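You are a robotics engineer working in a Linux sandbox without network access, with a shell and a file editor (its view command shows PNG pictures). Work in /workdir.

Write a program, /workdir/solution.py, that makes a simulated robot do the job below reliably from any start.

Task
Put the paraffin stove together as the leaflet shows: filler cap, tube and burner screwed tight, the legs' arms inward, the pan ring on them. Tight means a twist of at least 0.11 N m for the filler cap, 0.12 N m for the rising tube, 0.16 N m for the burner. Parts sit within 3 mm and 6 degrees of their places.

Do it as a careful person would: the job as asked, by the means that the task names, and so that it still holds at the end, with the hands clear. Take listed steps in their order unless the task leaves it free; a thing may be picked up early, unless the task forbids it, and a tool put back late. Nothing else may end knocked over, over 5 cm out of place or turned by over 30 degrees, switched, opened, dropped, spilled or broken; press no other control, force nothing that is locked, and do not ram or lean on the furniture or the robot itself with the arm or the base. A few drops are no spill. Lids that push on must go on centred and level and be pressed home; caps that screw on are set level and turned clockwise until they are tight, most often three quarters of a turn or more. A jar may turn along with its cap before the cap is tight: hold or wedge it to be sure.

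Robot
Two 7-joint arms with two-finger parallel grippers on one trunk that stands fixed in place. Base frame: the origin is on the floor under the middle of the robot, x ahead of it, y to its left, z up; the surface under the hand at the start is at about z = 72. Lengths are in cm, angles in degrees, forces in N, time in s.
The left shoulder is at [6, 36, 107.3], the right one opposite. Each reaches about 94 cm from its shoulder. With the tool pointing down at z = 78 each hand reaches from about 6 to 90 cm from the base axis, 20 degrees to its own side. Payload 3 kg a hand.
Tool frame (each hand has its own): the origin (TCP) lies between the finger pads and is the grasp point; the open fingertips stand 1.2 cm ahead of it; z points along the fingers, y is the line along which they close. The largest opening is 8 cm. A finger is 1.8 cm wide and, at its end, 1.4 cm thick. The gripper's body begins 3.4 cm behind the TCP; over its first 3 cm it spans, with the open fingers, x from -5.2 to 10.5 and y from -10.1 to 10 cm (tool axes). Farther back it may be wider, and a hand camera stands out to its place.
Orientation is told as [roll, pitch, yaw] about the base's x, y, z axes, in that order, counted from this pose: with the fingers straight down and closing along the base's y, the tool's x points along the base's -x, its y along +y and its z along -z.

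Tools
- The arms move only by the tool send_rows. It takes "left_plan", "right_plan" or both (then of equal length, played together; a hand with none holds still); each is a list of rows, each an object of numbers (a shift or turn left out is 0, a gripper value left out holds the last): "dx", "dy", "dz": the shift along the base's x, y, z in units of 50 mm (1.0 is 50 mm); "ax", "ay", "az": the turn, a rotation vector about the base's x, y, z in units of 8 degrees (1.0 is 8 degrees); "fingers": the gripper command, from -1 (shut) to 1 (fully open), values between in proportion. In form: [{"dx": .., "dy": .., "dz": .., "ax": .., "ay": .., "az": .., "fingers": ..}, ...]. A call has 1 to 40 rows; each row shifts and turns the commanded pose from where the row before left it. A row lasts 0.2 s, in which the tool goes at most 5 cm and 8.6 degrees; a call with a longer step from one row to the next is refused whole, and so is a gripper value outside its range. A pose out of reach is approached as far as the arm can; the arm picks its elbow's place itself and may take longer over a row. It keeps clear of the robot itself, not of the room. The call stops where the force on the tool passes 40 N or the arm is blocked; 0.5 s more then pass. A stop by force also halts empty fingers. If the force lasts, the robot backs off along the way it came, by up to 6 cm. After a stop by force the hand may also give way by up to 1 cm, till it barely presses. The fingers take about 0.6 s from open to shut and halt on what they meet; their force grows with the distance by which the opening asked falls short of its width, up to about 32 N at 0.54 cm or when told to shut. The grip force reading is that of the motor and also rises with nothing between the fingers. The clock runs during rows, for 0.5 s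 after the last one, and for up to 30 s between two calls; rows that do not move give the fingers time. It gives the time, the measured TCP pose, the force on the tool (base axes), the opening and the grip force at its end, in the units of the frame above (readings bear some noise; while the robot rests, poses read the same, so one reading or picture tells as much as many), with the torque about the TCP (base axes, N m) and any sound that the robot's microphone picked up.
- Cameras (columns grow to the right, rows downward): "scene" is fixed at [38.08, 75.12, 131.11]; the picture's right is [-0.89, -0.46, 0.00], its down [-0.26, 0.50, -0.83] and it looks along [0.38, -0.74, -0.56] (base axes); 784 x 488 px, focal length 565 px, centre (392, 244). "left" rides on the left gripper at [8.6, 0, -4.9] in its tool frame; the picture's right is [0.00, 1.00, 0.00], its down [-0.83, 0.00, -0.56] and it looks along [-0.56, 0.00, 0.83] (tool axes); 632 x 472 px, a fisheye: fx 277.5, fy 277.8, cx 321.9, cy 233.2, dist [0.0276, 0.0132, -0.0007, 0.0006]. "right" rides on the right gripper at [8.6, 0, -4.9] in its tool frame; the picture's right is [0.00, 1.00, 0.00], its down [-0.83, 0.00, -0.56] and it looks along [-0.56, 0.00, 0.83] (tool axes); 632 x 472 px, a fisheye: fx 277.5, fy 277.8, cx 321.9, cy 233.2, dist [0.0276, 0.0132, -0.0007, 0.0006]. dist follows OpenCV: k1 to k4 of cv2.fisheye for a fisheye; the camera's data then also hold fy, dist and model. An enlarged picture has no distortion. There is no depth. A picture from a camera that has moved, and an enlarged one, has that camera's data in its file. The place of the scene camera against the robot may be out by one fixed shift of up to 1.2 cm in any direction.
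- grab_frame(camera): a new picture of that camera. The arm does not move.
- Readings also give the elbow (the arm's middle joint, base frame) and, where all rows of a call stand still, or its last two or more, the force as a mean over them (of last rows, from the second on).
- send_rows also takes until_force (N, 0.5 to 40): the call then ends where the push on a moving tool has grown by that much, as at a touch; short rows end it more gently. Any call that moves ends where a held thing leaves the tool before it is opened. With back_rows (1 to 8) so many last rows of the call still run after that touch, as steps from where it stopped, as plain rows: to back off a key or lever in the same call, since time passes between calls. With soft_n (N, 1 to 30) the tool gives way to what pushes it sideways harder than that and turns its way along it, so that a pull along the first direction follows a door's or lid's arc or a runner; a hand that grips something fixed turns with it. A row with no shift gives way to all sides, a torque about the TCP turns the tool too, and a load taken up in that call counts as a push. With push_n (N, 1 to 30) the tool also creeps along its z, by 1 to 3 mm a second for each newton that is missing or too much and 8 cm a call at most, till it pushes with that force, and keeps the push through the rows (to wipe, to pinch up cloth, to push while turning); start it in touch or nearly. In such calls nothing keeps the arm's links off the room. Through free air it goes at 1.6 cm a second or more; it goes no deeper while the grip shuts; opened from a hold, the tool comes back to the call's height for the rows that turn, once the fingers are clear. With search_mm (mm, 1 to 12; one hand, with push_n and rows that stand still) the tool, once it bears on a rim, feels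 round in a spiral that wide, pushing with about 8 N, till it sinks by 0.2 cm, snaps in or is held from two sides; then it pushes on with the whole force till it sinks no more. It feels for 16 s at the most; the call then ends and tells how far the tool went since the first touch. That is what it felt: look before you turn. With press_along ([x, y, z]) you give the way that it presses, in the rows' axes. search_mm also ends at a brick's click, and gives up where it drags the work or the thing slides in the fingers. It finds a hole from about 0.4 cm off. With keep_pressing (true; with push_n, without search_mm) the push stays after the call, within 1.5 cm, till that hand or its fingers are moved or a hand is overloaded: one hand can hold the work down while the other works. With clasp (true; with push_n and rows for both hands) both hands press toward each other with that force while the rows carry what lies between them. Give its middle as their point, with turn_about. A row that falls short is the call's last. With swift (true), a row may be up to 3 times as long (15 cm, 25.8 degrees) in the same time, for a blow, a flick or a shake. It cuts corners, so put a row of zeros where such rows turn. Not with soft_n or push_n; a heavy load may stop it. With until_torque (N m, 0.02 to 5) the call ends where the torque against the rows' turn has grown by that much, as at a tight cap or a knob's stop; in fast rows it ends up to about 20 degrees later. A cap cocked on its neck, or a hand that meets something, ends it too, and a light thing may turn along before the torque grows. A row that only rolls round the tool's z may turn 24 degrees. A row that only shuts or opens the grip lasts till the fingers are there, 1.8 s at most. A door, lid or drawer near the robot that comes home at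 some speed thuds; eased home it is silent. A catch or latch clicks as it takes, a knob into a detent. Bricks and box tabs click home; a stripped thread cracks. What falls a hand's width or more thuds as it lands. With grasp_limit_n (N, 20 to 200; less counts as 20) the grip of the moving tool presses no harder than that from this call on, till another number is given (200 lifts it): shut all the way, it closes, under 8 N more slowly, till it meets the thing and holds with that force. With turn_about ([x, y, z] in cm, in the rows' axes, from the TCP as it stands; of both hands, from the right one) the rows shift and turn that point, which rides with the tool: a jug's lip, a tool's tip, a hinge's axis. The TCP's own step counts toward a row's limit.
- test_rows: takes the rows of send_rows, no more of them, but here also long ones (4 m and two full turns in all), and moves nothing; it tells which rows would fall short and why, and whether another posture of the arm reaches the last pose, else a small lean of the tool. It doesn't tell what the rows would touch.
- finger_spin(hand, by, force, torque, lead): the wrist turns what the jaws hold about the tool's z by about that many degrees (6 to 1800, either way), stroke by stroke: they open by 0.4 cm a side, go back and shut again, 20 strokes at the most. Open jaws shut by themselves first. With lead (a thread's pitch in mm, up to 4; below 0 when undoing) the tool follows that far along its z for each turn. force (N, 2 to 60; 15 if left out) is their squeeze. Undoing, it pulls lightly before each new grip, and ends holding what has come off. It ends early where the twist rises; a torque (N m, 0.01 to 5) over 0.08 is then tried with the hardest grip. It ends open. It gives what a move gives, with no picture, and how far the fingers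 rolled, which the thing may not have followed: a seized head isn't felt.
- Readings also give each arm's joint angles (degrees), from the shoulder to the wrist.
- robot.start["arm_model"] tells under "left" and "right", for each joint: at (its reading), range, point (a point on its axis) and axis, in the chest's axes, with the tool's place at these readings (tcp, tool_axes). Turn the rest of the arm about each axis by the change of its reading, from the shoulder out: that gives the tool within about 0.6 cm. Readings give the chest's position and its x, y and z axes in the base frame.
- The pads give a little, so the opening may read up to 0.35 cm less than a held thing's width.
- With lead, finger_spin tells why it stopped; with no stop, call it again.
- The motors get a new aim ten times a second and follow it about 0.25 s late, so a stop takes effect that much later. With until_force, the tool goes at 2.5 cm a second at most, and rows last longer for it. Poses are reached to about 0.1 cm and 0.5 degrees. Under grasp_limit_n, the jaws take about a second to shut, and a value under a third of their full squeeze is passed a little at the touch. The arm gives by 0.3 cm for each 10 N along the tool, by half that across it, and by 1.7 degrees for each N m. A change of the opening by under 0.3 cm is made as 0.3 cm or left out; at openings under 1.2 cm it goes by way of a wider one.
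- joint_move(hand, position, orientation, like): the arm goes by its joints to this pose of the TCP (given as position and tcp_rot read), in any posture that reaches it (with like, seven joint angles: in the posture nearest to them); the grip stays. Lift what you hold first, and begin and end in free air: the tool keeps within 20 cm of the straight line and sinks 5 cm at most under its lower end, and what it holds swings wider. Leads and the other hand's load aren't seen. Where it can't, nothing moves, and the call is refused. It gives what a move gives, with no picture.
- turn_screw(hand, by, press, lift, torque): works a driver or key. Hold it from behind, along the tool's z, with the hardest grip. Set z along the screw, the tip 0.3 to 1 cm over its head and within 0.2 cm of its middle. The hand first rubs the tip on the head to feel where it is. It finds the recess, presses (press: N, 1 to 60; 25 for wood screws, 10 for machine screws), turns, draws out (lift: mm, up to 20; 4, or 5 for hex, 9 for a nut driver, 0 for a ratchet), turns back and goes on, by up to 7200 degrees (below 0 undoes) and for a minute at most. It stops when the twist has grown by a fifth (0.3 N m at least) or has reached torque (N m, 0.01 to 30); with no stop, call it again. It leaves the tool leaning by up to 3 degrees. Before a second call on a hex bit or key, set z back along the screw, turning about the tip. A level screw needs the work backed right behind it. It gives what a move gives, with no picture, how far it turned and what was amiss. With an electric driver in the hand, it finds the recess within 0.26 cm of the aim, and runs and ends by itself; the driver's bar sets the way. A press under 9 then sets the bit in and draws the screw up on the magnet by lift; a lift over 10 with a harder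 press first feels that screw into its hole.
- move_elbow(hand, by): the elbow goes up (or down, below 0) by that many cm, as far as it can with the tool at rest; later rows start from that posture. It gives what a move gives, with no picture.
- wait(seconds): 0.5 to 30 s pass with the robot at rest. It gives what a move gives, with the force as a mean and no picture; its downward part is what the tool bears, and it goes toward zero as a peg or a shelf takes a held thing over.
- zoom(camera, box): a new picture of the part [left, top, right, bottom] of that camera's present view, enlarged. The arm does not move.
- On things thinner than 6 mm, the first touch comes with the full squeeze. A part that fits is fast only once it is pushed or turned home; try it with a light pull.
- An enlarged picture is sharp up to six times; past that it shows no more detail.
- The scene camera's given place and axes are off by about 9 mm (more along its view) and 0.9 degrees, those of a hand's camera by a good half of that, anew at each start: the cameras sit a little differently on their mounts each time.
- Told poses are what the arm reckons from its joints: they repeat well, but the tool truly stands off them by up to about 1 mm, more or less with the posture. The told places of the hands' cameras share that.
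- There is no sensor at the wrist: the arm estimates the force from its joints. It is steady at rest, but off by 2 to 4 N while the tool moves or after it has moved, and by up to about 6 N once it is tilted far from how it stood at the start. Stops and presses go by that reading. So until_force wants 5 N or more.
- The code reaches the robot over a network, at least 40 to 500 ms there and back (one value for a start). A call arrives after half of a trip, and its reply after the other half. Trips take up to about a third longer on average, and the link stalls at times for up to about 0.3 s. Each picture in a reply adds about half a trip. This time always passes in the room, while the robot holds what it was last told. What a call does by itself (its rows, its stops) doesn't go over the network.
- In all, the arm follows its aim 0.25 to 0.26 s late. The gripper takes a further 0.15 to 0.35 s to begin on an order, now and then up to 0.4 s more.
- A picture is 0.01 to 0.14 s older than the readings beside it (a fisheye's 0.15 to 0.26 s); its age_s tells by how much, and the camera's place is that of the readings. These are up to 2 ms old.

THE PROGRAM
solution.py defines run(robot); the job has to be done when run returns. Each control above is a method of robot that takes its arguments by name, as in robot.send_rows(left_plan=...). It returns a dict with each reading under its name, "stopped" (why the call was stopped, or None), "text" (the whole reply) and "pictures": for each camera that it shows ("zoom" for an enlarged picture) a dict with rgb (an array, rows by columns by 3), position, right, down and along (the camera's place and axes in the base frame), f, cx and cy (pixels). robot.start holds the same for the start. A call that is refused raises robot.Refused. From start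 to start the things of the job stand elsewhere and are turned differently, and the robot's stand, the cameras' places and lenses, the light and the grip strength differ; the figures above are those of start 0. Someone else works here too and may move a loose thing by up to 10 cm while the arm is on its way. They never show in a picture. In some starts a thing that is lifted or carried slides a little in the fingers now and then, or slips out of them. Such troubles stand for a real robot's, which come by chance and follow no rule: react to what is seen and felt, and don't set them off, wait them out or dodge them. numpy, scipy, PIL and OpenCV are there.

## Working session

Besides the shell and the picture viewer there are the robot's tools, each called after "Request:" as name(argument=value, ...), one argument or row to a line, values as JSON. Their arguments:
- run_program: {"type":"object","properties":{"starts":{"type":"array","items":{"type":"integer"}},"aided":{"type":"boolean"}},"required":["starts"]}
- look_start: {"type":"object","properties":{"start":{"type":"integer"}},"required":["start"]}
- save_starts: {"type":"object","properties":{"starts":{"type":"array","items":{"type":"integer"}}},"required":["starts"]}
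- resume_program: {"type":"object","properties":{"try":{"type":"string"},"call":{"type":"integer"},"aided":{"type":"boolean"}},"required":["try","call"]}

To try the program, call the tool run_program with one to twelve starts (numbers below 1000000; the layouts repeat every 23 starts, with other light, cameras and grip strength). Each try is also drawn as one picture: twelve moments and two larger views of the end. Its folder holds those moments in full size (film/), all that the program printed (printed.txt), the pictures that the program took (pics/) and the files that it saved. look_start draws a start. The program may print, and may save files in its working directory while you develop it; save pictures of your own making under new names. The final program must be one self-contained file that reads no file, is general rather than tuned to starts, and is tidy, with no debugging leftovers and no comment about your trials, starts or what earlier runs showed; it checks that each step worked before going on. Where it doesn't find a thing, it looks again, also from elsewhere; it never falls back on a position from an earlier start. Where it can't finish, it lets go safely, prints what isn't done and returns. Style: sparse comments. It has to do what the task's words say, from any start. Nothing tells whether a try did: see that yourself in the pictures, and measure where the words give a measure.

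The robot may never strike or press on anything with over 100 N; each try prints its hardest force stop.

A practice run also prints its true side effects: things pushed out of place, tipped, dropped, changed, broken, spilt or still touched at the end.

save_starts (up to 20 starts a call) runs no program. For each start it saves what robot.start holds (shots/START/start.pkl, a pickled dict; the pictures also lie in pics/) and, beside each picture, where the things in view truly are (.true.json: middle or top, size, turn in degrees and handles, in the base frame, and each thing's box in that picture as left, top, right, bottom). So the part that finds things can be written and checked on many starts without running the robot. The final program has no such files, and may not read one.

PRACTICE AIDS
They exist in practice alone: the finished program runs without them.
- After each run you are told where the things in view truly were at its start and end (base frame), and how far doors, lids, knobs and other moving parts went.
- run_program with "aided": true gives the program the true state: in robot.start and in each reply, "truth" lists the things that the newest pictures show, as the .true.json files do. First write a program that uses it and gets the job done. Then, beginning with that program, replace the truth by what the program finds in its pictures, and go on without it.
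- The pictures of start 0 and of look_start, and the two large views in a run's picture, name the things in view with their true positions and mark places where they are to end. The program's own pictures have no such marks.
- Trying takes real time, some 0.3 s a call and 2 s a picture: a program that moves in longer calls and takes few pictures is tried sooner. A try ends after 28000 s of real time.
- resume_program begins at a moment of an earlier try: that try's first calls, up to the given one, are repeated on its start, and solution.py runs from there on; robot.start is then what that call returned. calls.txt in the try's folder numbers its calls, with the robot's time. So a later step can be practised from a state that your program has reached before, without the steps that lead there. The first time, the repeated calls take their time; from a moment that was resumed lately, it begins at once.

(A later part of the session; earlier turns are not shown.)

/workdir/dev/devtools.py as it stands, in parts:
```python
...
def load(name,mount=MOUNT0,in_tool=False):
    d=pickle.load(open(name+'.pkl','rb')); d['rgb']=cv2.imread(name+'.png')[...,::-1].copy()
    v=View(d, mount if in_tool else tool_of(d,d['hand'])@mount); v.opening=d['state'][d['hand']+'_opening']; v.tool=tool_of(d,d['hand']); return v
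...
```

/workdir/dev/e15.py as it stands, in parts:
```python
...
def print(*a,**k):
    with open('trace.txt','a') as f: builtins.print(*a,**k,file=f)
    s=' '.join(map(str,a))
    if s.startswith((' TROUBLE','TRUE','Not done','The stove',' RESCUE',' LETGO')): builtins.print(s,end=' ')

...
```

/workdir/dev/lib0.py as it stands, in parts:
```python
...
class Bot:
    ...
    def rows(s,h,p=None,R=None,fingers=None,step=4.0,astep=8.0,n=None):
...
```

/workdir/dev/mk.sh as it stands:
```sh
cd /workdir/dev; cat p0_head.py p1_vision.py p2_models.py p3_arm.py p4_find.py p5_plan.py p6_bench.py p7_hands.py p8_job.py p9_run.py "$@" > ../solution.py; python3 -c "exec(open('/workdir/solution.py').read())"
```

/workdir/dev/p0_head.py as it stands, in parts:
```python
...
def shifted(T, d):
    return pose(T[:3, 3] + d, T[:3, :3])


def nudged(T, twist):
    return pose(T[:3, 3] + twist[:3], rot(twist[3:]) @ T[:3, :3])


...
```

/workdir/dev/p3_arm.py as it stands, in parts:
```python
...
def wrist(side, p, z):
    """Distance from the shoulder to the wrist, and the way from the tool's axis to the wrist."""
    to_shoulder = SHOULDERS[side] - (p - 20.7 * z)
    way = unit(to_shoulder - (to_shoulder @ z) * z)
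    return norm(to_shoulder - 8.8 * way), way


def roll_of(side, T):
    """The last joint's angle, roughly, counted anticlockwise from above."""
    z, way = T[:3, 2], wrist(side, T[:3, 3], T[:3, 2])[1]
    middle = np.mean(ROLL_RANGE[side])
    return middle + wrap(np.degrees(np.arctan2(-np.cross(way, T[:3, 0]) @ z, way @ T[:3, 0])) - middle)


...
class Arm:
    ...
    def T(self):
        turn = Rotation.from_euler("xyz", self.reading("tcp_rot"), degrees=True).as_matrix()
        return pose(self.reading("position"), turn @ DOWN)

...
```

```bash
cd /workdir/dev; cat p8_job.py p9_run.py
```

```text
# ---------------------------------------------------------------- the job

PITCH = {"filler cap": 0.15, "rising tube": 0.125, "burner": 0.125}
PRESS = {"filler cap": 9, "rising tube": 10, "burner": 13}
GRIP_HEIGHT = {"filler cap": 1.45, "rising tube": 2.55, "burner": 3.0}
STROKE = 240
LEEWAY = 9.5
FOOTPRINT = ([((0, 0, 0), 6.2)] + [(S[:3, 3], 1.0) for S in SOCKETS]
             + [(apply(flat(0, 0, 0, 30), (r, 0, 0)), 1.1) for r in (7, 8.6)])


class Job(Hands):
    def __init__(self, robot):
        super().__init__(robot)
        self.tight, self.fetched, self.hemmed_in = set(), set(), set()
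        self.work_place, self.bad_places, self.searches = None, [], 0

    def undone(self):
        return [name for name in ORDER if name not in (self.tight if name in SCREWED else self.mounted)]

    def due(self):
        """The part to fit next; of the legs, the nearest that stands."""
        name, legs = self.undone()[0], [leg for leg in LEGS if leg in self.loose]
        return min(legs, key=lambda leg: self.loose[leg][0, 3] - 50 * self.loose[leg][2, 2]) if name in LEGS else name

    def awkward(self, name):
        """Whether a loose part leaves the arms little choice of how to take it."""
        T = self.loose.get(name)
        return T is not None and (T[2, 2] < 0.5 or min(strain(side, T[:3, 3]) for side in SHOULDERS) > 4
                                  or norm((T - self.loose["tank"])[:2, 3]) < 9 + extent(name) * (name not in LEGS))

    # the tank's place

    def leeway(self):
        """How far the tank's middle is from the table's edge."""
        return self.margin()[cells(self.loose["tank"][:3, 3])]

    def work_places(self):
        """Poses for the tank with their costs and the small things in the way, the best first."""
        tank, todo = self.loose["tank"], self.undone()
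        x, y, turn = (a.ravel() for a in np.meshgrid(np.arange(58, 84.0), np.arange(-16, 34.0), (0, -20, 20, -45, 45)))
        moves = np.vstack([np.zeros(3), np.column_stack([x - tank[0, 3], y - tank[1, 3], turn])])

        def at(point, share=1.0):
            offset = complex(*point[:2]) * np.exp(1j * np.radians(heading(tank[:3, 0]) + share * moves[:, 2]))
            return tank[:2, 3] + share * moves[:, :2] + np.column_stack([offset.real, offset.imag])

        cost = norm(moves[:, :2], axis=1) / 15 + abs(moves[:, 2]) / 90 + moves.any(1)
        nearest_leg = min((self.loose[leg][:3, 3] for leg in LEGS if leg in self.loose), key=norm, default=None)
        sockets = iter(inv(tank) @ S for S in self.seats(LEGS[0]))
        tall = [apply(self.loose[leg], MESHES[leg].cloud) for leg in LEGS if leg in self.loose]
        tall = cKDTree(np.concatenate(tall + [np.zeros((1, 3))])[:, :2])
        unfit = np.zeros(len(moves), bool)
        for name in todo:
            seat = at(next(sockets)[:3, 3] if name in LEGS else SEATS[name])
            source = nearest_leg if name in LEGS else self.poses()[name][:3, 3]
            at_seat = np.array([strain(side, seat) for side in SHOULDERS])
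            at_source = np.array([[strain(side, source)] for side in SHOULDERS])
            if name in SCREWED:
                cost += (np.minimum(at_seat, 6) ** 2 / 12 + at_source ** 2 / 100).min(0)
                unfit |= (at_seat.min(0) > 4.5) | (tall.query(seat)[0] < SPIN_RADIUS)
            else:
                cost += (at_seat ** 2 / 70 + at_source ** 2 / 50).min(0)
        inside = self.margin()[cells(at((0, 0)))]
        # The tank swings round the filler cap while that is tightened.
        swung_inside = self.margin()[cells(at(FILLER_AT))] - 3 if "filler cap" in todo else inside
        cost += 20 * unfit + 50 * (inside < LEEWAY) * moves.any(1)
        cost += 4 * np.maximum(LEEWAY - np.minimum(inside, swung_inside), 0)
        for T in self.bad_places:
            cost += 10 * (norm(at((0, 0)) - T[:2, 3], axis=1) < 4)
        blocked = {}
        for name, T in self.loose.items():
            if name != "tank":
                cloud = apply(T, MESHES[name].cloud)
                tree = cKDTree(cloud[cloud[:, 2] < TABLE + 9][::2, :2])
                gaps = [np.min([tree.query(at(c, share), distance_upper_bound=10)[0] - r for c, r in FOOTPRINT], 0)
                        for share in np.linspace(0, 1, 9)]
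                blocked[name] = moves.any(1) & ((np.min(gaps, 0) < min(0.7, gaps[0][0] - 0.1)) | (gaps[-1] < 1.5))
                stays = name in (*LEGS, "holder", *self.hemmed_in)
                cost += blocked[name] * (50 if stays else 0.4 if T[2, 2] < 0.5 else 1.6)
        rated, hindrance = [], self.hindrance()
        while cost.min() < 50 and len(rated) < 200 and sum(c < cost.min() for c, *_ in rated) < 10:
            k = cost.argmin()
            goal = nudged(tank, np.r_[moves[k, :2], 0, 0, 0, moves[k, 2]])
            rated.append((cost[k] + hindrance(goal), goal, [name for name in blocked if blocked[name][k]]))
            cost[norm((moves - moves[k]) * (1, 1, 0.1), axis=1) < 2.5] = np.inf
        return sorted(rated, key=first)[:10]

    def hindrance(self):
        """A function that rates how much the stove, at some pose, keeps the arms from the awkward parts."""
        stove, awkward = [MESHES["tank"].cloud] + [apply(T, MESHES[name].cloud) for name, T in self.mounted.items()], []
        for name in ORDER:
            if self.awkward(name):
                T, due = self.loose[name], name == self.due()
                picks = plans(name, T, [T], self.room(name, "tank", *self.mounted))[:60]
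                awkward.append((40 if due else 2, np.concatenate(stove)[::2], picks[::1 if due else 4]))
            if name not in self.mounted and name not in LEGS:
                stove.append(apply(pose(SEATS[name]), MESHES[name].cloud))

        def rate(goal):
            rooms = ((weight, Room(apply(goal, cloud)), picks) for weight, cloud, picks in awkward)
            return sum(weight for weight, room, picks in rooms if all(
                room.cost(p.side, p.start @ p.grip, hand_boxes(p.width + 2.4, BACK_OFF)) == np.inf for p in picks))

        return rate

    def place_tank(self):
        """Takes one step toward having the tank where the hands can work on it."""
        tank = self.loose["tank"]
        for _, goal, in_the_way in self.work_places():
            if norm(goal - tank) < 0.01:
                self.work_place = goal[:3, 3]
                return
            slide = [nudged(tank, share * np.r_[goal[:3, 3] - tank[:3, 3], rotvec(goal[:3, :3] @ tank[:3, :3].T)])
                     for share in np.linspace(0, 1, 7)]
            room = self.room("tank", *self.mounted, *in_the_way)
            riders = [apply(T, MESHES[name].cloud) for name, T in self.mounted.items()]
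            for plan in plans("tank", tank, [goal], room, STEEP + LEANING + SLANTED[:2], riders)[:6]:
                arm, boxes = self.arms[plan.side], hand_boxes(plan.width + 0.6)
                if (all(room.cost(plan.side, T @ plan.grip, boxes) < np.inf for T in slide)
                        and self.reaches(arm, *(T @ plan.grip for T in slide[::3]))):
                    if not in_the_way:
                        return self.drag_tank(plan)
                    lane = np.concatenate([apply(T, MESHES["tank"].cloud[::5]) for T in slide])
                    if not self.shift(in_the_way[0], lane):
                        self.hemmed_in.add(in_the_way[0])
                    return None
        self.work_place = tank[:3, 3]

    def drag_tank(self, plan):
        if self.take("tank", plan):
            arm = self.held.arm
            try:
                arm.go(shifted(plan.goal, EZ * 0.05) @ inv(self.held.H), step=0.8, turn=3, until_force=18)
            finally:
                self.loose["tank"] = flat(*self.held.T[:2, 3], TABLE, heading(self.held.T[:3, 0]))
                self.release(arm)
            self.scan(plan.goal[:2, 3], arm=arm)
            if "tank" in self.loose and norm((self.loose["tank"] - plan.goal)[:3, 3]) < 1:
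                self.work_place = plan.goal[:3, 3]

    # screwing

    def spinner(self, name):
        """An arm that can turn a part through a whole stroke at its seat."""
        room, boxes = self.room(name), hand_boxes(BITES[name][1] + 0.8)
        point = self.seats(name)[0][:3, 3] + EZ * (GRIP_HEIGHT[name] + 0.1)
        for side in sorted(self.arms, key=lambda side: wrist(side, point, -EZ)[0]):
            stroke = [with_roll(side, point, -EZ, ROLL_RANGE[side][1] - 20 - a) for a in range(0, STROKE + 31, 10)]
            if all(room.cost(side, T, boxes) < np.inf for T in stroke):
                return self.arms[side]
        return None

    def gauge(self, arm, name):
        """Sees how a part stands on its stud; returns how far it has yet to go down, or None if that can't be seen."""
        tank = self.loose["tank"]
        found, score = fit(MESHES["tank"], tank, [arm.look(self.seats(name)[0][:3, 3] - EZ, 5.5)],
                           (0.3, 0.3, 0.06, 0, 0, 0.7), self.blockers(arm, "tank"), 0.45)
        if score < 0.45:
            self.withdraw(arm)
            self.forget("tank")
            raise Trouble("the tank isn't where it was")
        self.loose["tank"] = found
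        T, seat = self.poses()[name], self.seats(name)[0]
        view, blockers = arm.look(apply(T, middle(name)), extent(name) + 0.8), self.blockers(arm, name)
        guesses = [shifted(T, EZ * up) @ flat(0, 0, 0, turn) for up in (-0.2, -0.08, 0.05) for turn in (0, 15)]
        T, score = best_fit(MESHES[name], guesses, [view], (0.02, 0.02, 0.2, 0, 0, 8), blockers)
        if score < 0.5:
            return None
        self.mounted[name] = flat(*SEATS[name][:2], T[2, 3] - found[2, 3], heading((inv(found) @ T)[:3, 0]))
        return T[2, 3] - seat[2, 3]

    def twist(self, arm, name, turn, press):
        """Turns the gripped part clockwise under a push; returns how far the tank went along."""
        rows = int(np.ceil(abs(turn) / (5 if abs(turn) <= 30 else 15)))
        poses = [nudged(arm.aim, np.r_[0, 0, 0, 0, 0, -turn * k / rows]) for k in range(rows + 1)]
        stopped = arm.follow(poses[:1] + poses, push_n=press)
        arm.aim = pose((*poses[-1][:2, 3], arm.T[2, 3]), poses[-1][:3, :3]) if not stopped else arm.T
        tank, part, view = self.loose["tank"], self.poses()[name], arm.frame()
        blockers = [arm.blockers(), MESHES[name].faces_at(part)]
        guesses = [turned(tank, part[:3, 3], -EZ * a) for a in np.linspace(0, turn, int(abs(turn) / 6) + 1)]
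        found = best_fit(MESHES["tank"], guesses, [view], (0.15, 0.15, 0.06, 0, 0, 3), blockers)[0]
        along = wrap(heading(tank[:3, 0]) - heading(found[:3, 0]))
        if abs(along) > 1 or norm((found - tank)[:2, 3]) > 0.15:
            self.loose["tank"] = found
        self.mounted[name] = self.mounted[name] @ flat(0, 0, 0, along - turn)
        if stopped:
            raise Trouble(stopped)
        return along

    def screw(self, arm, name):
        """Turns a part down its thread till the tank, pressed onto the table, turns along or the hardest grip slips."""
        opening, resistance, slips, turn_left = BITES[name][1] + 0.8, 0.0, 0, (THREAD[name] / PITCH[name] + 3) * 360

        def grip_pose(above=0.0):
            T = self.poses()[name]
            G = with_roll(arm.side, T[:3, 3] + EZ * (GRIP_HEIGHT[name] + above), -EZ, ROLL_RANGE[arm.side][1] - 35)
            return nudged(G, np.r_[0, 0, 0, 0, 0, wrap(heading(T[:3, 0]) - heading(G[:3, 0]), 30)])

        def resists():
            return resistance >= 12 or slips >= 3 or turn_left <= 0

        def may_go_on():
            return not resists() and self.leeway() > least_leeway

        self.travel(arm, grip_pose(4), opening)
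        self.gauge(arm, name)
        least_leeway = min(LEEWAY, self.leeway()) - 1
        for _ in range(16):
            centred = with_roll(arm.side, grip_pose()[:3, 3], -EZ, roll_of(arm.side, arm.aim))
            arm.go(centred, grip_pose(), step=0.5, turn=20)
            free = ((self.gauge(arm, name) or 0) - 0.08) / PITCH[name] * 360
            arm.go(grip_pose())
            arm.settle(grip_pose())
            arm.grip(0, grasp_limit_n=200)
            stroke = STROKE if abs(arm.opening - BITES[name][1]) < 0.4 else 0
            # A jolt also moves the tank, so no single twist may settle the matter.
            resistance, press = min(resistance, 5), PRESS[name]
            while stroke and may_go_on():
                turn = min(stroke, 120 if free > 120 and resistance < 2 else 24)
                along = self.twist(arm, name, turn, press)
                stroke, free, turn_left = stroke - turn, free - turn, turn_left - turn
                resistance = max(max(resistance - 1.5, 0) + min(along, 7), 0)
                # Where the tank slides before the fingers do, a harder push gives more twist.
                if along > 16 and press == PRESS[name]:
                    resistance, press = min(resistance, 10), 1.7 * press
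                if abs(apply(inv(arm.T), self.poses()[name][:3, 3])[0]) > 0.4:
                    stroke, slips = 0, slips + (free < 480)
            arm.go(shifted(arm.aim, EZ * 0.03 * max(arm.reading("force")[2] - 2, 0)))
            arm.grip(opening)
            if not may_go_on():
                break
        gap = self.gauge(arm, name)
        self.withdraw(arm)
        if self.leeway() < LEEWAY - 0.5:
            self.work_place = None
        if not resists() or (gap or 0) > 0.2:
            raise Trouble(f"the {name} didn't come tight")
        self.tight.add(name)

    # the whole

    def search(self):
        if not self.survey():
            self.searches += 1
            if "tank" not in self.loose or not (any(self.rescue(name) for name in self.missing() if name in TINTS)
                                                or self.check_dome()):
                raise Trouble("not found: " + ", ".join(self.missing()))

    def check_dome(self):
        """Looks whether a missing part has come to rest on top of the tank."""
        missing, point = self.missing(), self.loose["tank"][:3, 3] + EZ * DOME_TOP
        arm = self.arms["left" if point[1] > -2 else "right"]
        lost = [name for name in missing if name in SMALL and name in self.upset]
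        if lost and self.face(arm, point, 32, 64, (-40, 0, 40)[self.searches % 3]):
            view = arm.look(point, 8)
            for name in lost:
                T, score = fit_on_dome(name, self.loose["tank"], view, self.blockers(arm, name))
                if score > 0.72:
                    self.loose[name] = T
        return self.missing() != missing

    def rescue(self, name):
        """Looks whether a missing part leans on something. If so, lays it flat or slides the tank out of its way."""
        T, score = propped_pose(name, self.overviews(), self.margin() > 0.7)
        if score > 0.45 and not self.lay_flat(name, T):
            self.loose[name], self.propped = T, name
            self.bad_places.append(self.loose["tank"])
            try:
                self.place_tank()
            finally:
                self.forget(name)
                self.propped = None
        return score > 0.45

    def step(self):
        """Does the next thing that the assembly needs."""
        self.check_hold()
        self.free_fingers()
        if self.held:
            return self.deliver()
        if self.missing():
            return self.search()
        name = self.due()
        if self.work_place is None or norm(self.work_place - self.loose["tank"][:3, 3]) > 3:
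            return self.place_tank()
        arm = self.spinner(name) if name in SCREWED else None
        if arm and name in self.mounted:
            return self.screw(arm, name)
        workable = arm or name not in SCREWED
        plan = workable and self.choose(name, self.resting_seats(name), STEEP if name == "pan ring" else TILTS)
        if plan:
            return self.take(name, plan, "tank")
        if (workable or self.awkward(name) and name not in self.fetched) and self.shift(name):
            return self.fetched.add(name)
        T = self.poses()[name]
        for other in SMALL + ("pan ring",):
            if other != name and other in self.loose and workable and not plans(name, T, [T], self.room(name)):
                if plans(name, T, [T], self.room(name, other)) and self.shift(other, apply(T, MESHES[name].cloud)):
                    return None
        if workable and not plans(name, T, [T], self.room(name, "tank", *self.mounted)):
            self.forget(name)
        else:
            self.work_place = None
            self.bad_places.append(self.loose["tank"])
        raise Trouble(f"there is no way to fit the {name} from here")

    def calibrate(self):
        for arm in self.arms.values():
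            if arm.calibrate() < 0.7:
                self.park(arm)
                arm.calibrate()

    def put_aside(self):
        if self.held:
            self.held.base, self.held.tries = None, 1
            self.deliver()


def attempt(action, *arguments):
    """Runs one action; False if it went wrong."""
    try:
        action(*arguments)
    except Exception as trouble:
        print(f"{type(trouble).__name__}: {trouble}")
        return False
    return True


def run(robot):
    job = Job(robot)
    attempt(job.calibrate)
    setbacks = steps = 0
    while job.undone() and setbacks < 16 and steps < 60 and job.searches < 5:
        before = len(job.undone())
        setbacks += not attempt(job.step)
        steps += 1
        if len(job.undone()) < before:
            setbacks = steps = job.searches = 0
    for action in (job.check_hold, job.put_aside, job.put_down_here, job.free_fingers):
        attempt(action)
    for arm in job.arms.values():
        attempt(job.park, arm)
    print("Not done: " + ", ".join(job.undone()) if job.undone() else "The stove is assembled.")
```

View /workdir/runs/096_start266/film.png

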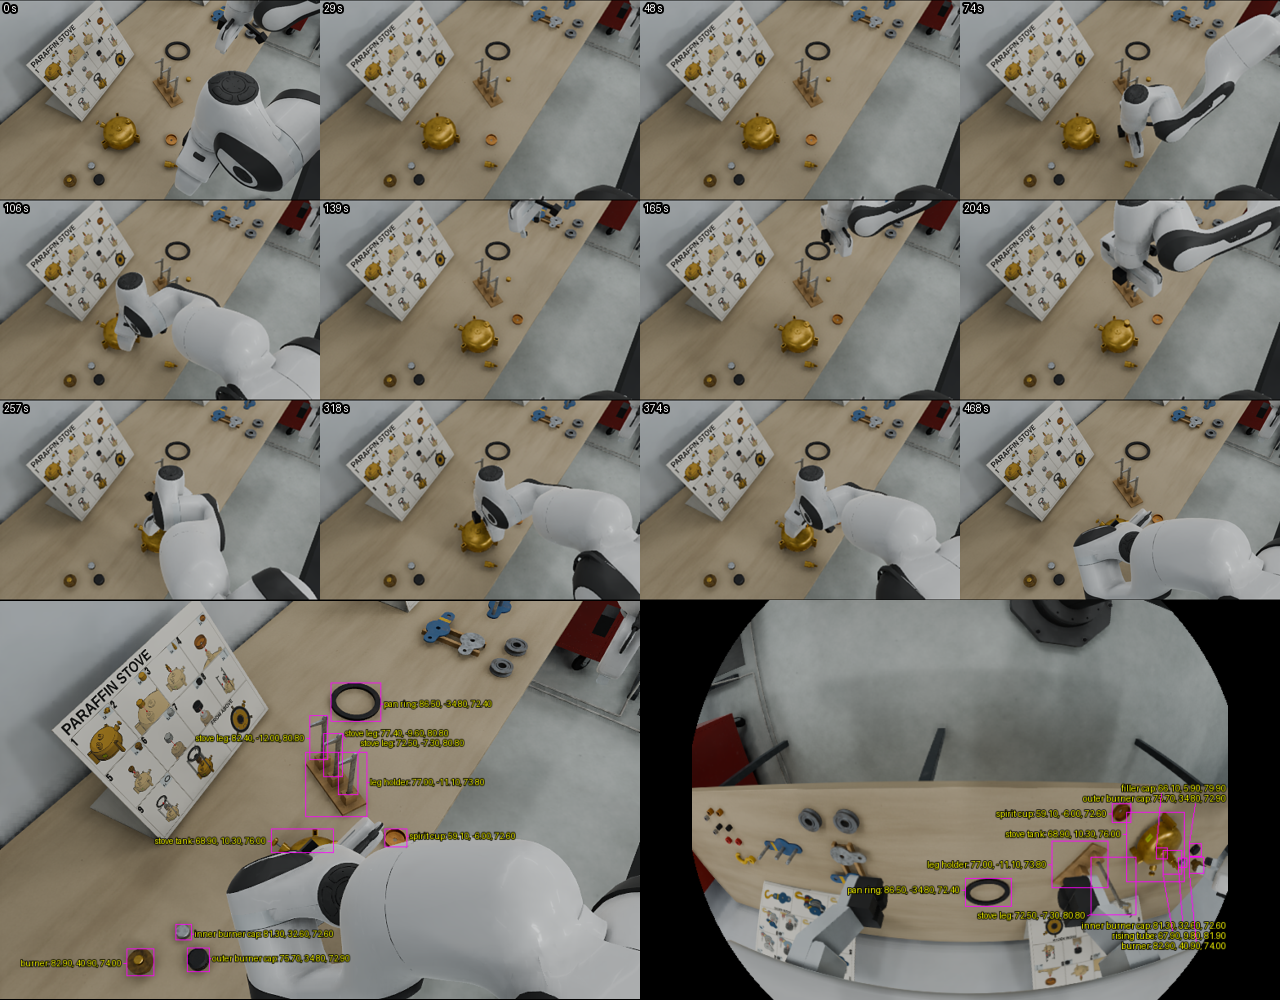

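View /workdir/runs/096_start269/film.png

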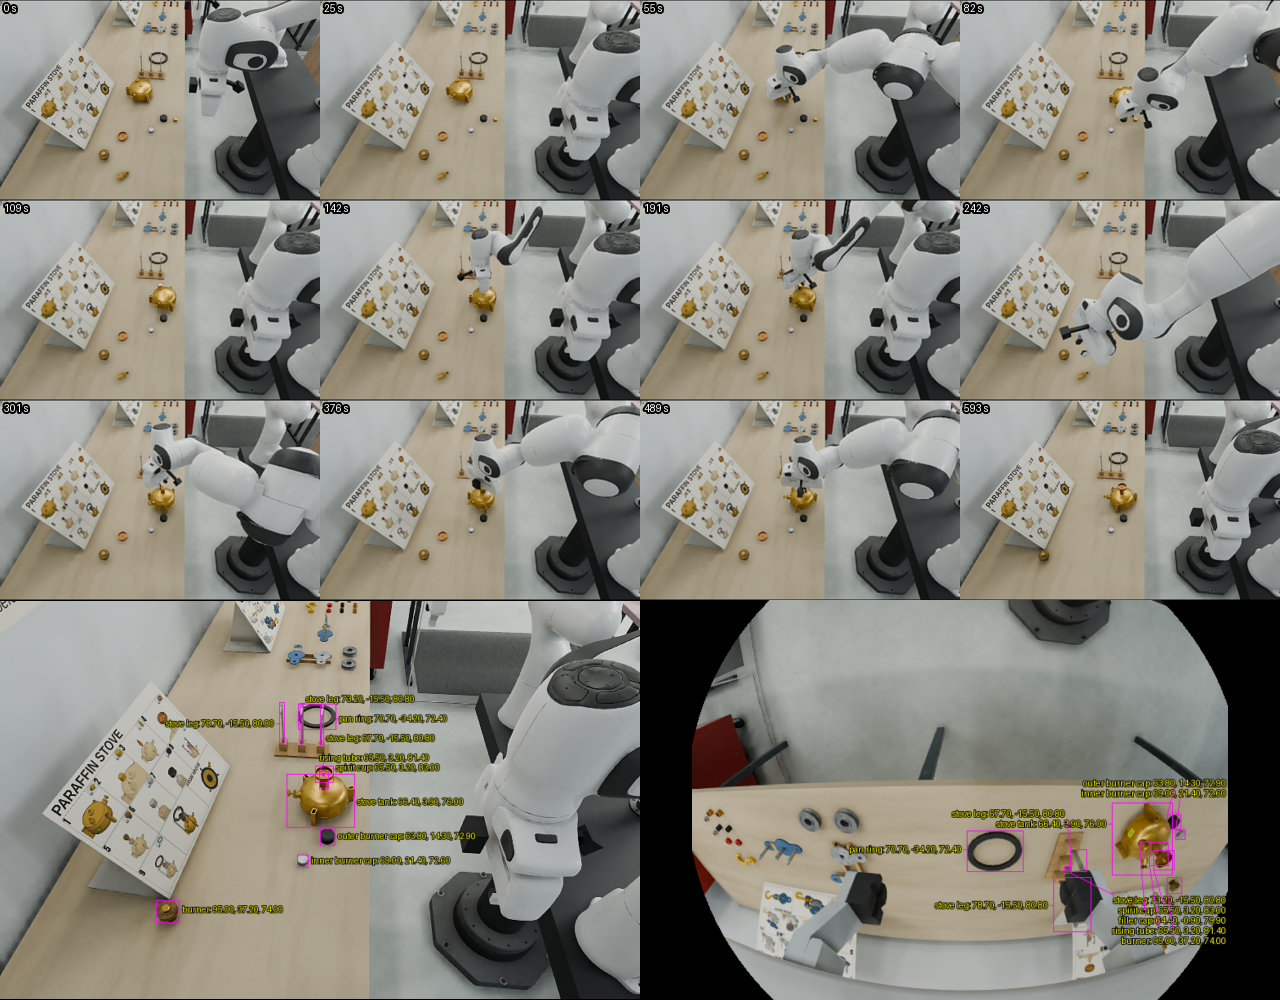

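```bash
cd /workdir/runs/096_start266; ls; sed -n 215,275p calls.txt | cut -c1-260
```

```text
calls.txt
film
film.png
pics
printed.txt
solution.py
215 356.4 s send_rows
216 356.6 s grab_frame
217 359.1 s send_rows
218 359.4 s grab_frame
219 360.8 s send_rows
220 362.5 s send_rows
221 363.9 s send_rows
222 364.1 s zoom
223 364.8 s zoom
224 366.3 s send_rows
225 367.2 s send_rows
226 368.6 s send_rows
227 370.8 s send_rows
228 371.0 s grab_frame
229 373.5 s send_rows
230 373.8 s grab_frame
231 376.4 s send_rows
232 376.7 s grab_frame
233 379.2 s send_rows
234 379.5 s grab_frame
235 380.8 s send_rows
236 382.9 s send_rows
237 383.2 s zoom
238 383.7 s zoom
239 385.6 s send_rows
240 386.1 s test_rows
241 388.7 s send_rows
242 391.2 s send_rows
243 391.5 s zoom
244 399.0 s send_rows
245 405.9 s send_rows
246 406.1 s zoom
247 408.1 s send_rows
248 410.2 s send_rows
249 411.2 s send_rows
250 412.1 s send_rows
251 413.1 s send_rows
252 414.4 s send_rows
253 416.0 s send_rows
254 416.3 s test_rows
255 417.9 s send_rows
256 423.1 s send_rows
257 423.4 s zoom
258 423.8 s zoom
259 425.6 s send_rows
260 426.6 s send_rows
261 427.6 s send_rows
262 428.5 s send_rows
263 430.9 s send_rows
264 432.7 s send_rows
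265 434.9 s send_rows
266 436.6 s send_rows
267 436.8 s zoom
268 438.2 s send_rows
269 440.5 s send_rows
270 441.6 s send_rows
271 442.6 s send_rows
272 443.6 s send_rows
273 444.6 s send_rows
274 445.6 s send_rows
275 446.6 s send_rows
```

```bash
cd /workdir/dev; cat dbg.py e11.py e18.py e32.py ck.py; cat ed.py
```

```text
import pickle
from PIL import Image
np.set_printoptions(precision=3,suppress=True,linewidth=170)
def save(name,view,arm=None,items=(),blockers=(),mesh=None):
    d=dict(view.picture); d['T']=view.T
    if arm is not None: d['tool']=arm.T; d['opening']=arm.opening
    d['items']=[(n,T) for n,T in items]; d['blockers']=[np.float32(x) for x in blockers]
    pickle.dump(d,open(name+'.pkl','wb'))
    im=view.rgb.copy()
    for n,T in items:
        p=Probe(mesh or MESHES[n],T,view,3,blockers)
        if len(p.P):
            st,pl=p.peaks(); q=(st*np.exp(-.5*(pl/1.5)**2)).max(1)
            for uv,s in zip(p.uv,q): cv2.circle(im,tuple(np.rint(uv*16).astype(int)),14,(0,255,0) if s>.4 else (255,0,0),-1,cv2.LINE_AA,4)
    Image.fromarray(im).save(name+'.png')
def show(a,tag=''):
    L=a.readings; h=a.side
    print(tag,'t',L['time_s'],'p',L[h+'_position'],'rot',L[h+'_tcp_rot'],'F',L[h+'_force'],'T',L[h+'_ft_torque'],'open',L[h+'_opening'],'gf',L[h+'_grasp_force'],'q7',L[h+'_joint angles'][6])
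def extra(reply):
    return [l for l in reply['text'].split('\n') if not l.startswith(('left_','right_','chest','time_s'))]
def truth(readings,name): return [t for t in readings['truth'] if t['name']==name]
def tank_truth(t):
    T=flat(t['centre'][0],t['centre'][1],72,t['yaw']); return T@pose((-.64,-.85,0))
def down(p,yaw=0): return pose(p,rot(EZ*yaw)@DOWN)
import time
NM={'inner cap':'inner burner cap','outer cap':'outer burner cap','tank':'stove tank','holder':'leg holder',**dict.fromkeys(LEGS,'stove leg')}
RD={}
def true_of(name,T):
    off={'tank':(.64,.85,4),**dict.fromkeys(LEGS,(-1.45,0,8))}.get(name,middle(name))
    p=apply(T,off); c=[t for t in RD['r'].get('truth',[]) if t['name']==NM.get(name,name)]
    if not c: return None
    t=min(c,key=lambda t:norm(t['centre']-p)); return t,p-t['centre']
def err(name,T):
    r=true_of(name,T)
    if r is None: return ''
    t,e=r; s='e(%d,%d,%d)'%tuple(np.rint(e*10))
    if name in LEGS or name=='tank': s+='y%.0f'%wrap(heading(T[:3,0])-t['yaw'])
    return s
def report(b):
    print('; '.join(f"{n.split()[0]} {err(n,T)}" for n,T in b.poses().items()))
_fit=fit; FITS=[]
def fit(mesh,T,views,spread,blockers=(),search=0.0):
    r=_fit(mesh,T,views,spread,blockers,search); FITS.append((mesh,views,blockers,r)); del FITS[:-200]; return r
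def snap(tag,k=-1):
    mesh,views,bl,(T,s)=FITS[k]; n=([n for n,m in MESHES.items() if m.V is mesh.V]+['tank'])[0]
    for i,v in enumerate(views): save(f"{tag}{'_%d'%i if i else ''}",v,None,[(n,T)],bl,mesh)
def setup(b):
    RD['r']=b.arms['left'].readings
    class D(dict):
        def __setitem__(s,n,T):
            ks=[k for k,f in enumerate(FITS) if f[3][0] is T]
            if ks and RD.get('verbose',1):
                print(f"  {n} {FITS[ks[-1]][3][1]:.2f} {err(n,T)}",end=''); RD['n']=RD.get('n',0)+1; snap(f"s{RD['n']:03d}_{n.split()[0]}",ks[-1])
            dict.__setitem__(s,n,T)
    b.loose=D(b.loose)

import glob,os
def rel(name):
    t={t['name']:t for t in RD['r'].get('truth',[])}
    if 'stove tank' not in t or NM.get(name,name) not in t: return ''
    a,b=t['stove tank'],t[NM.get(name,name)]
    return f"[y{a['yaw']:.0f} foot{b['foot_top_z'][0]} t{b['tilt']} r{wrap(b['yaw']-a['yaw']):.0f}]"
def checkpoint(b):
    d={k:(dict(v) if isinstance(v,dict) else v) for k,v in b.__dict__.items() if not callable(v) and k not in('arms','held','recent')}
    d['held']=b.held and dict(b.held.__dict__,arm=b.held.arm.side)
    d['arms']={s:(a.mount,a.aim) for s,a in b.arms.items()}
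    d['where']=RD['r']['left_position']+RD['r']['right_position']
    pickle.dump(d,open(f"ck_{RD['r']['time_s']:.1f}.pkl",'wb'))
def restore(b,start):
    c=[(abs(float(f.split('ck_')[1][:-4])-start['time_s']),-os.path.getmtime(f),f) for f in glob.glob('/workdir/runs/*/ck_*.pkl')]
    for _,_,f in sorted(c)[:30]:
        d=pickle.load(open(f,'rb'))
        if norm(np.array(d['where'])-np.array(list(start['left_position'])+list(start['right_position'])))<.3: break
    else: raise SystemExit('no checkpoint')
    for s,(m,aim) in d.pop('arms').items(): b.arms[s].mount,b.arms[s].aim=m,aim
    h=d.pop('held'); d.pop('where')
    for k,v in d.items():
        if k=='loose': dict.update(b.loose,v)
        else: setattr(b,k,v)
    if h: b.held=Held.__new__(Held); b.held.__dict__.update(h,arm=b.arms[h['arm']])
def trace(b):
    def hook(n,after):
        f=getattr(b,n)
        def g(*a,**k):
            RD['f0']=len(FITS) and FITS[-1]; RD['H']=b.held and b.held.H.copy()
            r=f(*a,**k); after(r,*a,**k); return r
        setattr(b,n,g)
    def num(): RD['n']=RD.get('n',0)+1; return f"s{RD['n']:03d}"
    def P(s): print(s,end='')
    def took(r,name,p,*a):
        a=b.arms[p.side]; P(f"\n[{RD['r']['time_s']:.0f}] {name[:6]} {p.side[0]} c{p.cost:.0f} {angle((p.start@p.grip)[:3,2],-EZ):.0f}/{angle((p.goal@p.grip)[:3,2],-EZ):.0f}>{p.goal[0,3]:.0f},{p.goal[1,3]:.0f},{p.goal[2,3]:.0f}"+(f" L{max(f[3][1] for f in FITS[-5:] if f[1] is FITS[-1][1])*100:.0f}"+(f" F{a.squeeze:.0f}" if name=='filler cap' else f" w{a.opening*100:.0f}/{a.squeeze:.0f}" if name in LEGS else '') if r else ' False'))
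    hook('take',took)
    def measured(r):
        h=b.held; k=[i for i,f in enumerate(FITS) if f[3][0] is h.H][-1]; d=inv(RD['H'])@h.H; p=apply(inv(RD['H']),(0,0,0))
        P(f" H{FITS[k][3][1]*100:.0f}"+(e if any(c in (e:=err(h.name,h.T)) for c in '23456789') else '')+(f" d{norm(apply(h.H,p)):.1f}/{norm(rotvec(d)):.0f}" if norm(apply(h.H,p))>.25 or norm(rotvec(d))>2.5 else '')); snap(num()+'_held',k)
    hook('measure',measured)
    hook('lower',lambda r,*a,**k: abs(r)>.1 and P(f" gap{r:.2f}"))
    hook('sight',lambda r,*a: (P(f" S{FITS[-1][3][1]*100:.0f}{'w' if FITS[-1][0].focus[1]>5 else ''}"),snap(num()+'_sight')))
    def confirmed(r,arm,name,goal,base,sure):
        k=max(range(-5,0),key=lambda k:FITS[k][3][1] if FITS[k][1] is FITS[-1][1] else 0); T,q=FITS[k][3]; o=inv(goal)@T
        if r or sure<.7: P(f" C{q*100:.0f}"+(f" {norm(o[:2,3]):.2f},{o[2,3]:.2f},{angle(o[:3,2],EZ):.0f}" if norm(o[:3,3])>.17 or angle(o[:3,2],EZ)>3.5 else '')+('' if name in b.mounted else ' LOOSE')); snap(num()+'_put',k)
    hook('find_on',confirmed)
    hook('gauge',lambda r,arm,name: P(f" {r*100:.0f}" if r is not None and r<.12 else ' g?' if r is None else '.'))
    hook('twist',lambda r,arm,name,turn,*press: (abs(r)>1.5 and P(f" a{r:.0f}"+(f"/{turn}" if turn!=24 else '')), abs(x:=apply(inv(arm.T),b.poses()[name][:3,3])[0])>.3 and P(f"x{x*10:.0f}"), abs(r)>1.5 and name=='filler cap' and P(rel(name).split(' ')[-1][:-1])))
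    hook('rescue',lambda r,name: P(f" RESCUE {name} {r}"))
    hook('put_down_here',lambda r: 0)
    f1=b.lose
    def lose(n,T): P(f" !{n[:6]}"); f1(n,T)
    b.lose=lose
    f0=b.forget
    def forget(n): P(f" -{n[:6]}"); f0(n)
    b.forget=forget
_follow=Arm.follow
def follow(self,poses,opening=None,**o):
    s=_follow(self,poses,opening,**o)
    x=[l for l in extra(self.readings) if any(w in l for w in ('sound','hear','click','crack','thud'))]
    if x: print(' SOUND',x,end='')
    if s and o.get('until_force',99)>=10: print(f" STOP[{self.readings['time_s']:.0f}] {s.split(': ',1)[-1][:26]} left{np.round(poses[-1][:3,3]-self.T[:3,3],1)}",end='')
    return s
Arm.follow=follow

_pp=propped_pose
def propped_pose(name,ov,us):
    T,s=_pp(name,ov,us); print(f"\n propped {name} {s:.2f}",'' if T is None else f"{apply(T,middle(name)).round(1)} t{angle(T[:3,2],EZ):.0f} {err(name,T)}",end=''); return T,s

import traceback
_init=Job.__init__
def init(b,robot):
    _init(b,robot); setup(b); trace(b); RD['verbose']=0; RD['b']=b
    if robot.start['time_s']>0: restore(b,robot.start); b.calibrate=lambda: None
    step=b.step
    def st(): checkpoint(b); return step()
    b.step=st
Job.__init__=init
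def attempt(action,*a):
    try: action(*a)
    except Exception as t:
        print(f" TROUBLE[{RD['r']['time_s']:.0f}]",str(t).split(': ',1)[-1].replace('the ','')[:36],end=';')
        if not isinstance(t,Trouble): traceback.print_exc(-3)
        RD['bad']=RD.get('bad',0)+1
        if FITS: snap(f"trouble{RD['bad']}")
        if RD['bad']>RD.get('patience',9): RD['b'].searches=99
        return False
    return True
_run=run
def run(robot):
    _run(robot); b=RD['b']
    if 'truth' in RD['r'] and 'tank' in b.loose:
        a=b.arms['left']; b.travel(a,view_pose(b.loose['tank'][:3,3]+EZ*10,36,55,0),8,TABLE+24); v=a.look(b.loose['tank'][:3,3]+EZ*9,12); save('zfinal',v)
        th=RD['r']['truth']; t=truth(RD['r'],'stove tank')
        if t:
            T=tank_truth(t[0]); out=[]
            for x in th:
                n={v:k for k,v in NM.items()}.get(x['name'],x['name']); p=apply(inv(T),x['centre'])
                if n in LEGS:
                    S=min(SOCKETS,key=lambda S:norm(S[:2,3]-p[:2])); e=apply(inv(S),p)-(-1.45,0,8); norm(e)<3 and out.append('leg(%d,%d,%d)'%tuple(np.rint(e*10))+f"t{x['tilt']}")
                elif n in SEATS:
                    e=p-SEATS[n]-middle(n)
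                    if (norm(e)>0.17 or x['tilt']>0 or n=='pan ring') and (norm(e)<3 or n in b.mounted): out.append(n[:3]+'(%d,%d,%d)'%tuple(np.rint(e*10))+f"t{x['tilt']}")
            print('TRUE',' '.join(out))
        b.park(a)

# practice only: terse trace
import builtins,re
def print(*a,**k):
    s=' '.join(map(str,a))
    if re.fullmatch(r'\.| -?\d+| a-?\d+.*|x-?\d+|r-?\d+| S\d+w?| g\?',s): return
    builtins.print(*a,**k)
# practice only: logs the joints after every move, and any touch of the arm
_call=Arm.call; JL=[]
def call(a,name,**k):
    r=_call(a,name,**k)
    if name in('send_rows','joint_move','move_elbow'):
        JL.append((r['time_s'],a.side,name,a.reading('joint angles'),a.reading('elbow'),a.T))
        for l in r['text'].split('\n'):
            if 'leant' in l: builtins.print(f" LEANT[{r['time_s']:.0f}] {l[4:]}",end='')
            if 'hardest press' in l: RD['press']=l
    return r
Arm.call=call
_run4=run
def run(robot):
    pickle.dump(robot.start['arm_model'],open('arm_model.pkl','wb')) if 'arm_model' in robot.start else 0
    try: _run4(robot)
    finally: pickle.dump(JL,open('joints.pkl','wb')); builtins.print(RD.get('press',''))
import json,glob,time,sys,pickle
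for f in sorted(glob.glob('/workdir/dev/p[0-9]_*.py')): exec(open(f).read())
np.set_printoptions(precision=2,suppress=True,linewidth=170)
class A:
    def __init__(s,side): s.side=side
    def can_reach(s,*a): return True
def load(run,t):
    f=min(glob.glob(f'/workdir/runs/{run}/ck_*.pkl'),key=lambda f:abs(float(f.split('ck_')[1][:-4])-t))
    d=pickle.load(open(f,'rb')); j=Job.__new__(Job); j.__dict__.update(d); j.held=None; j.arms={k:A(k) for k in SHOULDERS}
    j.reaches=lambda *a: True
    return j
def desc(p): return f"{p.side[0]} c{p.cost:.1f} w{p.width} {angle((p.start@p.grip)[:3,2],-EZ):.0f}/{angle((p.goal@p.grip)[:3,2],-EZ):.0f}>{p.goal[0,3]:.0f},{p.goal[1,3]:.0f},{p.goal[2,3]:.0f}" if p else 'NONE'
def where(j): print(' '.join(f"{n.split()[0][:4]}({apply(T,middle(n))[0]:.0f},{apply(T,middle(n))[1]:.0f}"+(f",y{heading(T[:3,0]):.0f}" if n in('holder','tank') else f",a{heading(T[:3,2]):.0f}" if abs(T[2,2])<.5 else '')+')' for n,T in j.loose.items()))
def sub(f,a,b):
    s=open(f).read(); assert s.count(a)==1,(f,a[:80],s.count(a)); open(f,'w').write(s.replace(a,b))
```

```bash
cd /workdir/dev; cat > e33.py <<'EOF'
def run(robot):
    r=dict(robot.start)
    print(r['text'])
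    pickle.dump({k:v for k,v in r.items() if k!='pictures'},open('start.pkl','wb'))
    a=Arm(robot,'left',r)
    print('roll',roll_of('left',a.T),'wrist',wrist('left',a.T[:3,3],a.T[:3,2]))
    for d in ((0,0,5),(-5,0,0),(0,5,0),(0,-5,0)):
        print(d,robot.test_rows(left_plan=a.rows([shifted(a.T,np.array(d,float))]))['text'])
    for t in (20,-20):
        print(t,robot.test_rows(left_plan=a.rows([nudged(a.T,np.r_[0,0,0,0,0,t])]))['text'])
EOF
sh mk.sh dbg.py e33.py; python3 -c "
import pickle,glob
f=glob.glob('/workdir/runs/*/arm_model.pkl')[0]
m=pickle.load(open(f,'rb'))
import pprint; pprint.pprint(m)"
```

```text
{'left': {'at': [5.63, 12.2, 4.3, 113.51, -1.12, 54.35, 10.51],
          'axis': [[0.0, 0.0, -1.0],
                   [0.0981, 0.9952, 0.0],
                   [-0.2103, 0.0207, -0.9774],
                   [0.1708, 0.9852, -0.0159],
                   [-0.7989, 0.1479, 0.5831],
                   [0.182, 0.9833, 0.0],
                   [0.0003, 0.0, 1.0]],
          'point': [[6.0, 36.0, 0.0],
                    [6.0, 36.0, 0.0],
                    [12.64, 35.34, 30.89],
                    [20.59, 33.94, 29.15],
                    [56.02, 27.54, 13.46],
                    [56.02, 27.54, 13.46],
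                    [64.67, 25.94, 2.76]],
          'range': [[-164.0, 164.0],
                    [-99.0, 99.0],
                    [-164.0, 164.0],
                    [6.0, 174.0],
                    [-164.0, 164.0],
                    [-33.0, 179.0],
                    [-209.0, 119.0]],
          'slides': [False, False, False, False, False, False, False],
          'tcp': [64.67, 25.94, -7.24],
          'tool_axes': [[-1.0, -0.0004, 0.0003],
                        [-0.0004, 1.0, 0.0],
                        [-0.0003, 0.0, -1.0]]},
 'right': {'at': [-45.43, -20.3, 0.14, 144.44, 0.04, 55.84, -45.33],
           'axis': [[0.0, 0.0, 1.0],
                    [0.7124, 0.7017, 0.0],
                    [-0.2435, 0.2472, 0.9379],
                    [0.7108, 0.7034, -0.0008],
                    [0.5818, -0.5887, -0.5612],
                    [0.7111, 0.7031, -0.0003],
                    [0.0, -0.0004, -1.0]],
           'point': [[6.0, -36.0, 0.0],
                     [6.0, -36.0, 0.0],
                     [-1.69, -28.19, 29.64],
                     [3.75, -33.69, 32.5],
                     [29.35, -59.58, 17.78],
                     [29.35, -59.58, 17.78],
                     [35.54, -65.84, 7.08]],
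           'range': [[-164.0, 164.0],
                     [-99.0, 99.0],
                     [-164.0, 164.0],
                     [6.0, 174.0],
                     [-164.0, 164.0],
                     [-33.0, 179.0],
                     [-209.0, 119.0]],
           'slides': [False, False, False, False, False, False, False],
           'tcp': [35.54, -65.85, -2.92],
           'tool_axes': [[-1.0, -0.0001, 0.0],
                         [-0.0001, 1.0, -0.0004],
                         [0.0, -0.0004, -1.0]]}}
```

Request:
resume_program(
  try="096_start266",
  call=270,
)

```text
start 266: the program ran to its end; ended at 444 s after 7 calls; force stops 0; side effects: none; picture: runs/097_start266/film.png
truly, at the start (base frame, cm): stove tank middle [81.1, 17.9, 76.0], turned -14.0 degrees; stove leg middle [72.5, -7.3, 80.8], turned -116.0 degrees; stove leg middle [77.4, -9.6, 80.8], turned -116.0 degrees; stove leg middle [82.4, -12.0, 80.8], turned -116.0 degrees; pan ring middle [86.5, -34.8, 72.4], turned -111.0 degrees; spirit cup middle [63.0, 7.6, 72.6], turned -56.0 degrees; inner burner cap middle [81.3, 32.6, 72.6], turned -154.0 degrees; outer burner cap middle [75.7, 34.8, 72.9], turned -148.0 degrees; filler cap middle [72.8, -22.0, 72.7], turned -56.0 degrees; rising tube middle [57.6, 16.2, 73.1], turned -158.0 degrees; burner middle [82.9, 40.9, 74.0], turned 81.0 degrees; leg holder middle [77.0, -11.1, 73.8], turned -116.0 degrees
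truly, at the end (base frame, cm): stove tank middle [68.9, 10.3, 76.0], turned -25.0 degrees; stove leg middle [72.5, -7.3, 80.8], turned -116.0 degrees; stove leg middle [77.4, -9.6, 80.8], turned -116.0 degrees; stove leg middle [82.4, -12.0, 80.8], turned -116.0 degrees; pan ring middle [86.5, -34.8, 72.4], turned -111.0 degrees; spirit cup middle [59.1, -6.0, 72.6], turned -71.0 degrees; inner burner cap middle [81.3, 32.6, 72.6], turned -154.0 degrees; outer burner cap middle [75.7, 34.8, 72.9], turned -148.0 degrees; filler cap middle [66.1, 5.9, 79.9], turned -38.0 degrees; rising tube middle [67.9, 9.8, 81.9], turned 132.0 degrees; burner middle [82.9, 40.9, 74.0], turned 81.0 degrees; leg holder middle [77.0, -11.1, 73.8], turned -116.0 degrees; leaflet middle [109.4, 1.5, 85.3], turned -83.0 degrees
time_s: 441.6
left_position: [66.01, 12.33, 85.9]
left_tcp_rot: [-20.7, -28.8, -17.3]
left_force: [2.5, -0.1, -1.6]
left_ft_torque: [-0.14, 0.24, -0.14]
left_opening: 3.01
left_grasp_force: 0.1
left_joint angles: [10.3, 44.5, -2.8, 90.9, -122.7, -32.2, 119.5]
left_elbow: [33.62, 31.39, 124.11]
left hand out of reach, approached as far as the arm can: row 1 (row 1: joint 6, 7 at its end (1 is at the shoulder); short by 0.3 cm and 5.0 degrees)
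right_position: [40.02, -39.96, 104.02]
right_tcp_rot: [0.0, 0.3, -0.2]
right_force: [0.2, -0.5, 0.4]
right_ft_torque: [-0.06, -0.05, 0.21]
right_opening: 8.01
right_grasp_force: 0.1
right_joint angles: [-12.0, -35.3, 5.3, 156.8, 3.5, 58.8, -9.3]
right_elbow: [-5.09, -32.91, 137.8]
left joints allow a turn about the tool's z of: [360.0, 0.0]
chest position: [0.0, -0.01, 107.29]
chest axes: [[1.0, 0.0, 0.0], [0.0, 1.0, 0.0], [0.0, 0.0, 1.0]]
roll -15.916888608396278 wrist (np.float64(47.813761987868986), array([-0.925,  0.02 , -0.378]))
(0, 0, 5) left hand would fall short: row 1 (row 1: joint 6, 7 at its end (1 is at the shoulder); short by 4.0 cm and 0.0 degrees; another posture of the arm reaches the last pose)
(-5, 0, 0) every row is in reach
(0, 5, 0) every row is in reach
(0, -5, 0) left hand would fall short: row 1 (row 1: joint 6, 7 at its end (1 is at the shoulder); short by 1.3 cm and 1.0 degrees; another posture of the arm reaches the last pose)
20 every row is in reach
-20 left hand would fall short: row 1 (row 1: joint 6, 7 at its end (1 is at the shoulder); short by 0.2 cm and 17.0 degrees; another posture of the arm reaches the last pose)
```

```bash
cd /workdir/runs/096_start270; python3 - <<'EOF'
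L=[l.split() for l in open('calls.txt')]
L=[l for l in L if l and l[0].isdigit()]
s=''
prev=0
for l in L[540:]:
    t=float(l[1]); 
    s+=f"{l[0]}:{l[3][0]}{t-prev:.1f} "; prev=t
print(s)
print([l for l in L if 'joint' in l[3]])
EOF
```

```text
541:s822.9 542:t0.1 543:s1.9 544:s2.7 545:z0.2 546:z0.3 547:s1.6 548:s0.8 549:s0.9 550:s0.9 551:s3.0 552:s1.7 553:s1.5 554:z0.2 555:t0.9 556:s1.7 557:s2.1 558:z0.1 559:s2.6 560:s6.6 561:z0.2 562:s1.7 563:s2.3 564:s0.9 565:s0.8 566:s1.0 567:s1.7 568:s1.5 569:t0.2 570:s2.1 571:s2.3 572:z0.1 573:z0.3 574:s2.1 575:s0.8 576:s0.9 577:s3.9 578:s1.2 579:s1.5 580:z0.2 581:s2.2 582:s4.5 583:t0.2 584:s0.9 585:s3.8 586:z0.2 587:s2.3 588:z0.2 589:z0.2 590:s2.1 591:s2.3 592:s0.8 593:s0.9 594:s0.9 595:s1.8 596:s2.5 597:z0.2 598:t0.3 599:s0.9 600:s1.9 601:z0.1 602:z0.5 603:z0.3 604:s8.4 605:s0.9 606:s0.9 607:s0.8 608:s6.7 609:s1.9 610:s1.4 611:z0.2 612:z0.2 613:t1.1 614:s1.7 615:s1.9 616:z0.1 617:s2.7 618:s0.8 619:z0.2 620:z0.2 621:s2.3 622:s2.1 623:s0.8 624:s1.8 625:s2.5 626:z0.2 627:t0.2 628:s0.9 629:s3.5 630:z0.2 631:z0.2 632:z0.3 633:s7.5 634:s0.9 635:s6.6 636:s2.0 637:s1.5 638:z0.1 639:z0.3 640:t0.8 641:s1.7 642:s3.3 643:z0.1 644:s6.8 645:s0.9 646:z0.2 647:z0.2 648:s2.4 649:s2.1 650:s1.0 651:s1.7 652:s2.5 653:z0.1 654:t0.3 655:s1.9 656:s3.2 657:s1.0 658:s3.4 659:z0.1 660:t0.5 661:s1.3 662:s1.0 663:s1.5 664:z0.2 665:t0.4 666:s1.4 667:s1.8 668:z0.1 669:t0.5 670:s1.5 671:s1.6 672:z0.2 673:t0.4 674:s1.3 675:s1.8 676:z0.2 677:t0.3 678:s1.4 679:s1.7 680:z0.1 681:t0.4 682:s1.5 683:s1.7 684:z0.1 685:t0.4 686:s6.7 687:s0.9 688:z0.2 689:z0.2 690:z0.3 691:s7.3 692:s0.8 693:s1.0 694:s0.8 695:s7.0 696:s1.3 697:s1.4 698:z0.2 699:z0.3 700:t0.9 701:s1.7 702:s5.7 703:z0.1 704:s6.7 705:s0.9 706:z0.1 707:z0.2 708:s2.4 709:s2.1 710:s0.9 711:s0.9 712:s2.0 713:s2.5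 714:z0.1 715:t0.3 716:s2.1 717:s5.6 718:z0.2 719:z0.3 720:z0.2 721:s8.8 722:s0.8 723:s1.1 724:s0.9 725:s6.6 726:s1.8 727:s1.4 728:z0.1 729:z0.3 730:t0.9 731:s1.8 732:s3.5 733:z0.1 734:s4.0 735:z0.2 736:z1.5 737:t1.4 738:s3.1 739:z0.1 740:s2.5 741:s6.5 742:z0.2 743:s1.9 744:s2.0 745:s0.9 746:s0.9 747:s0.8 748:s1.3 749:s2.5 750:z0.2 751:t0.3 752:s2.1 753:s3.2 754:z0.2 755:z0.2 756:z0.5 757:s1.7 758:s0.8 759:s0.9 760:s3.0 761:s1.3 762:s1.4 763:z0.2 764:s1.7 765:s4.1 
[]
```

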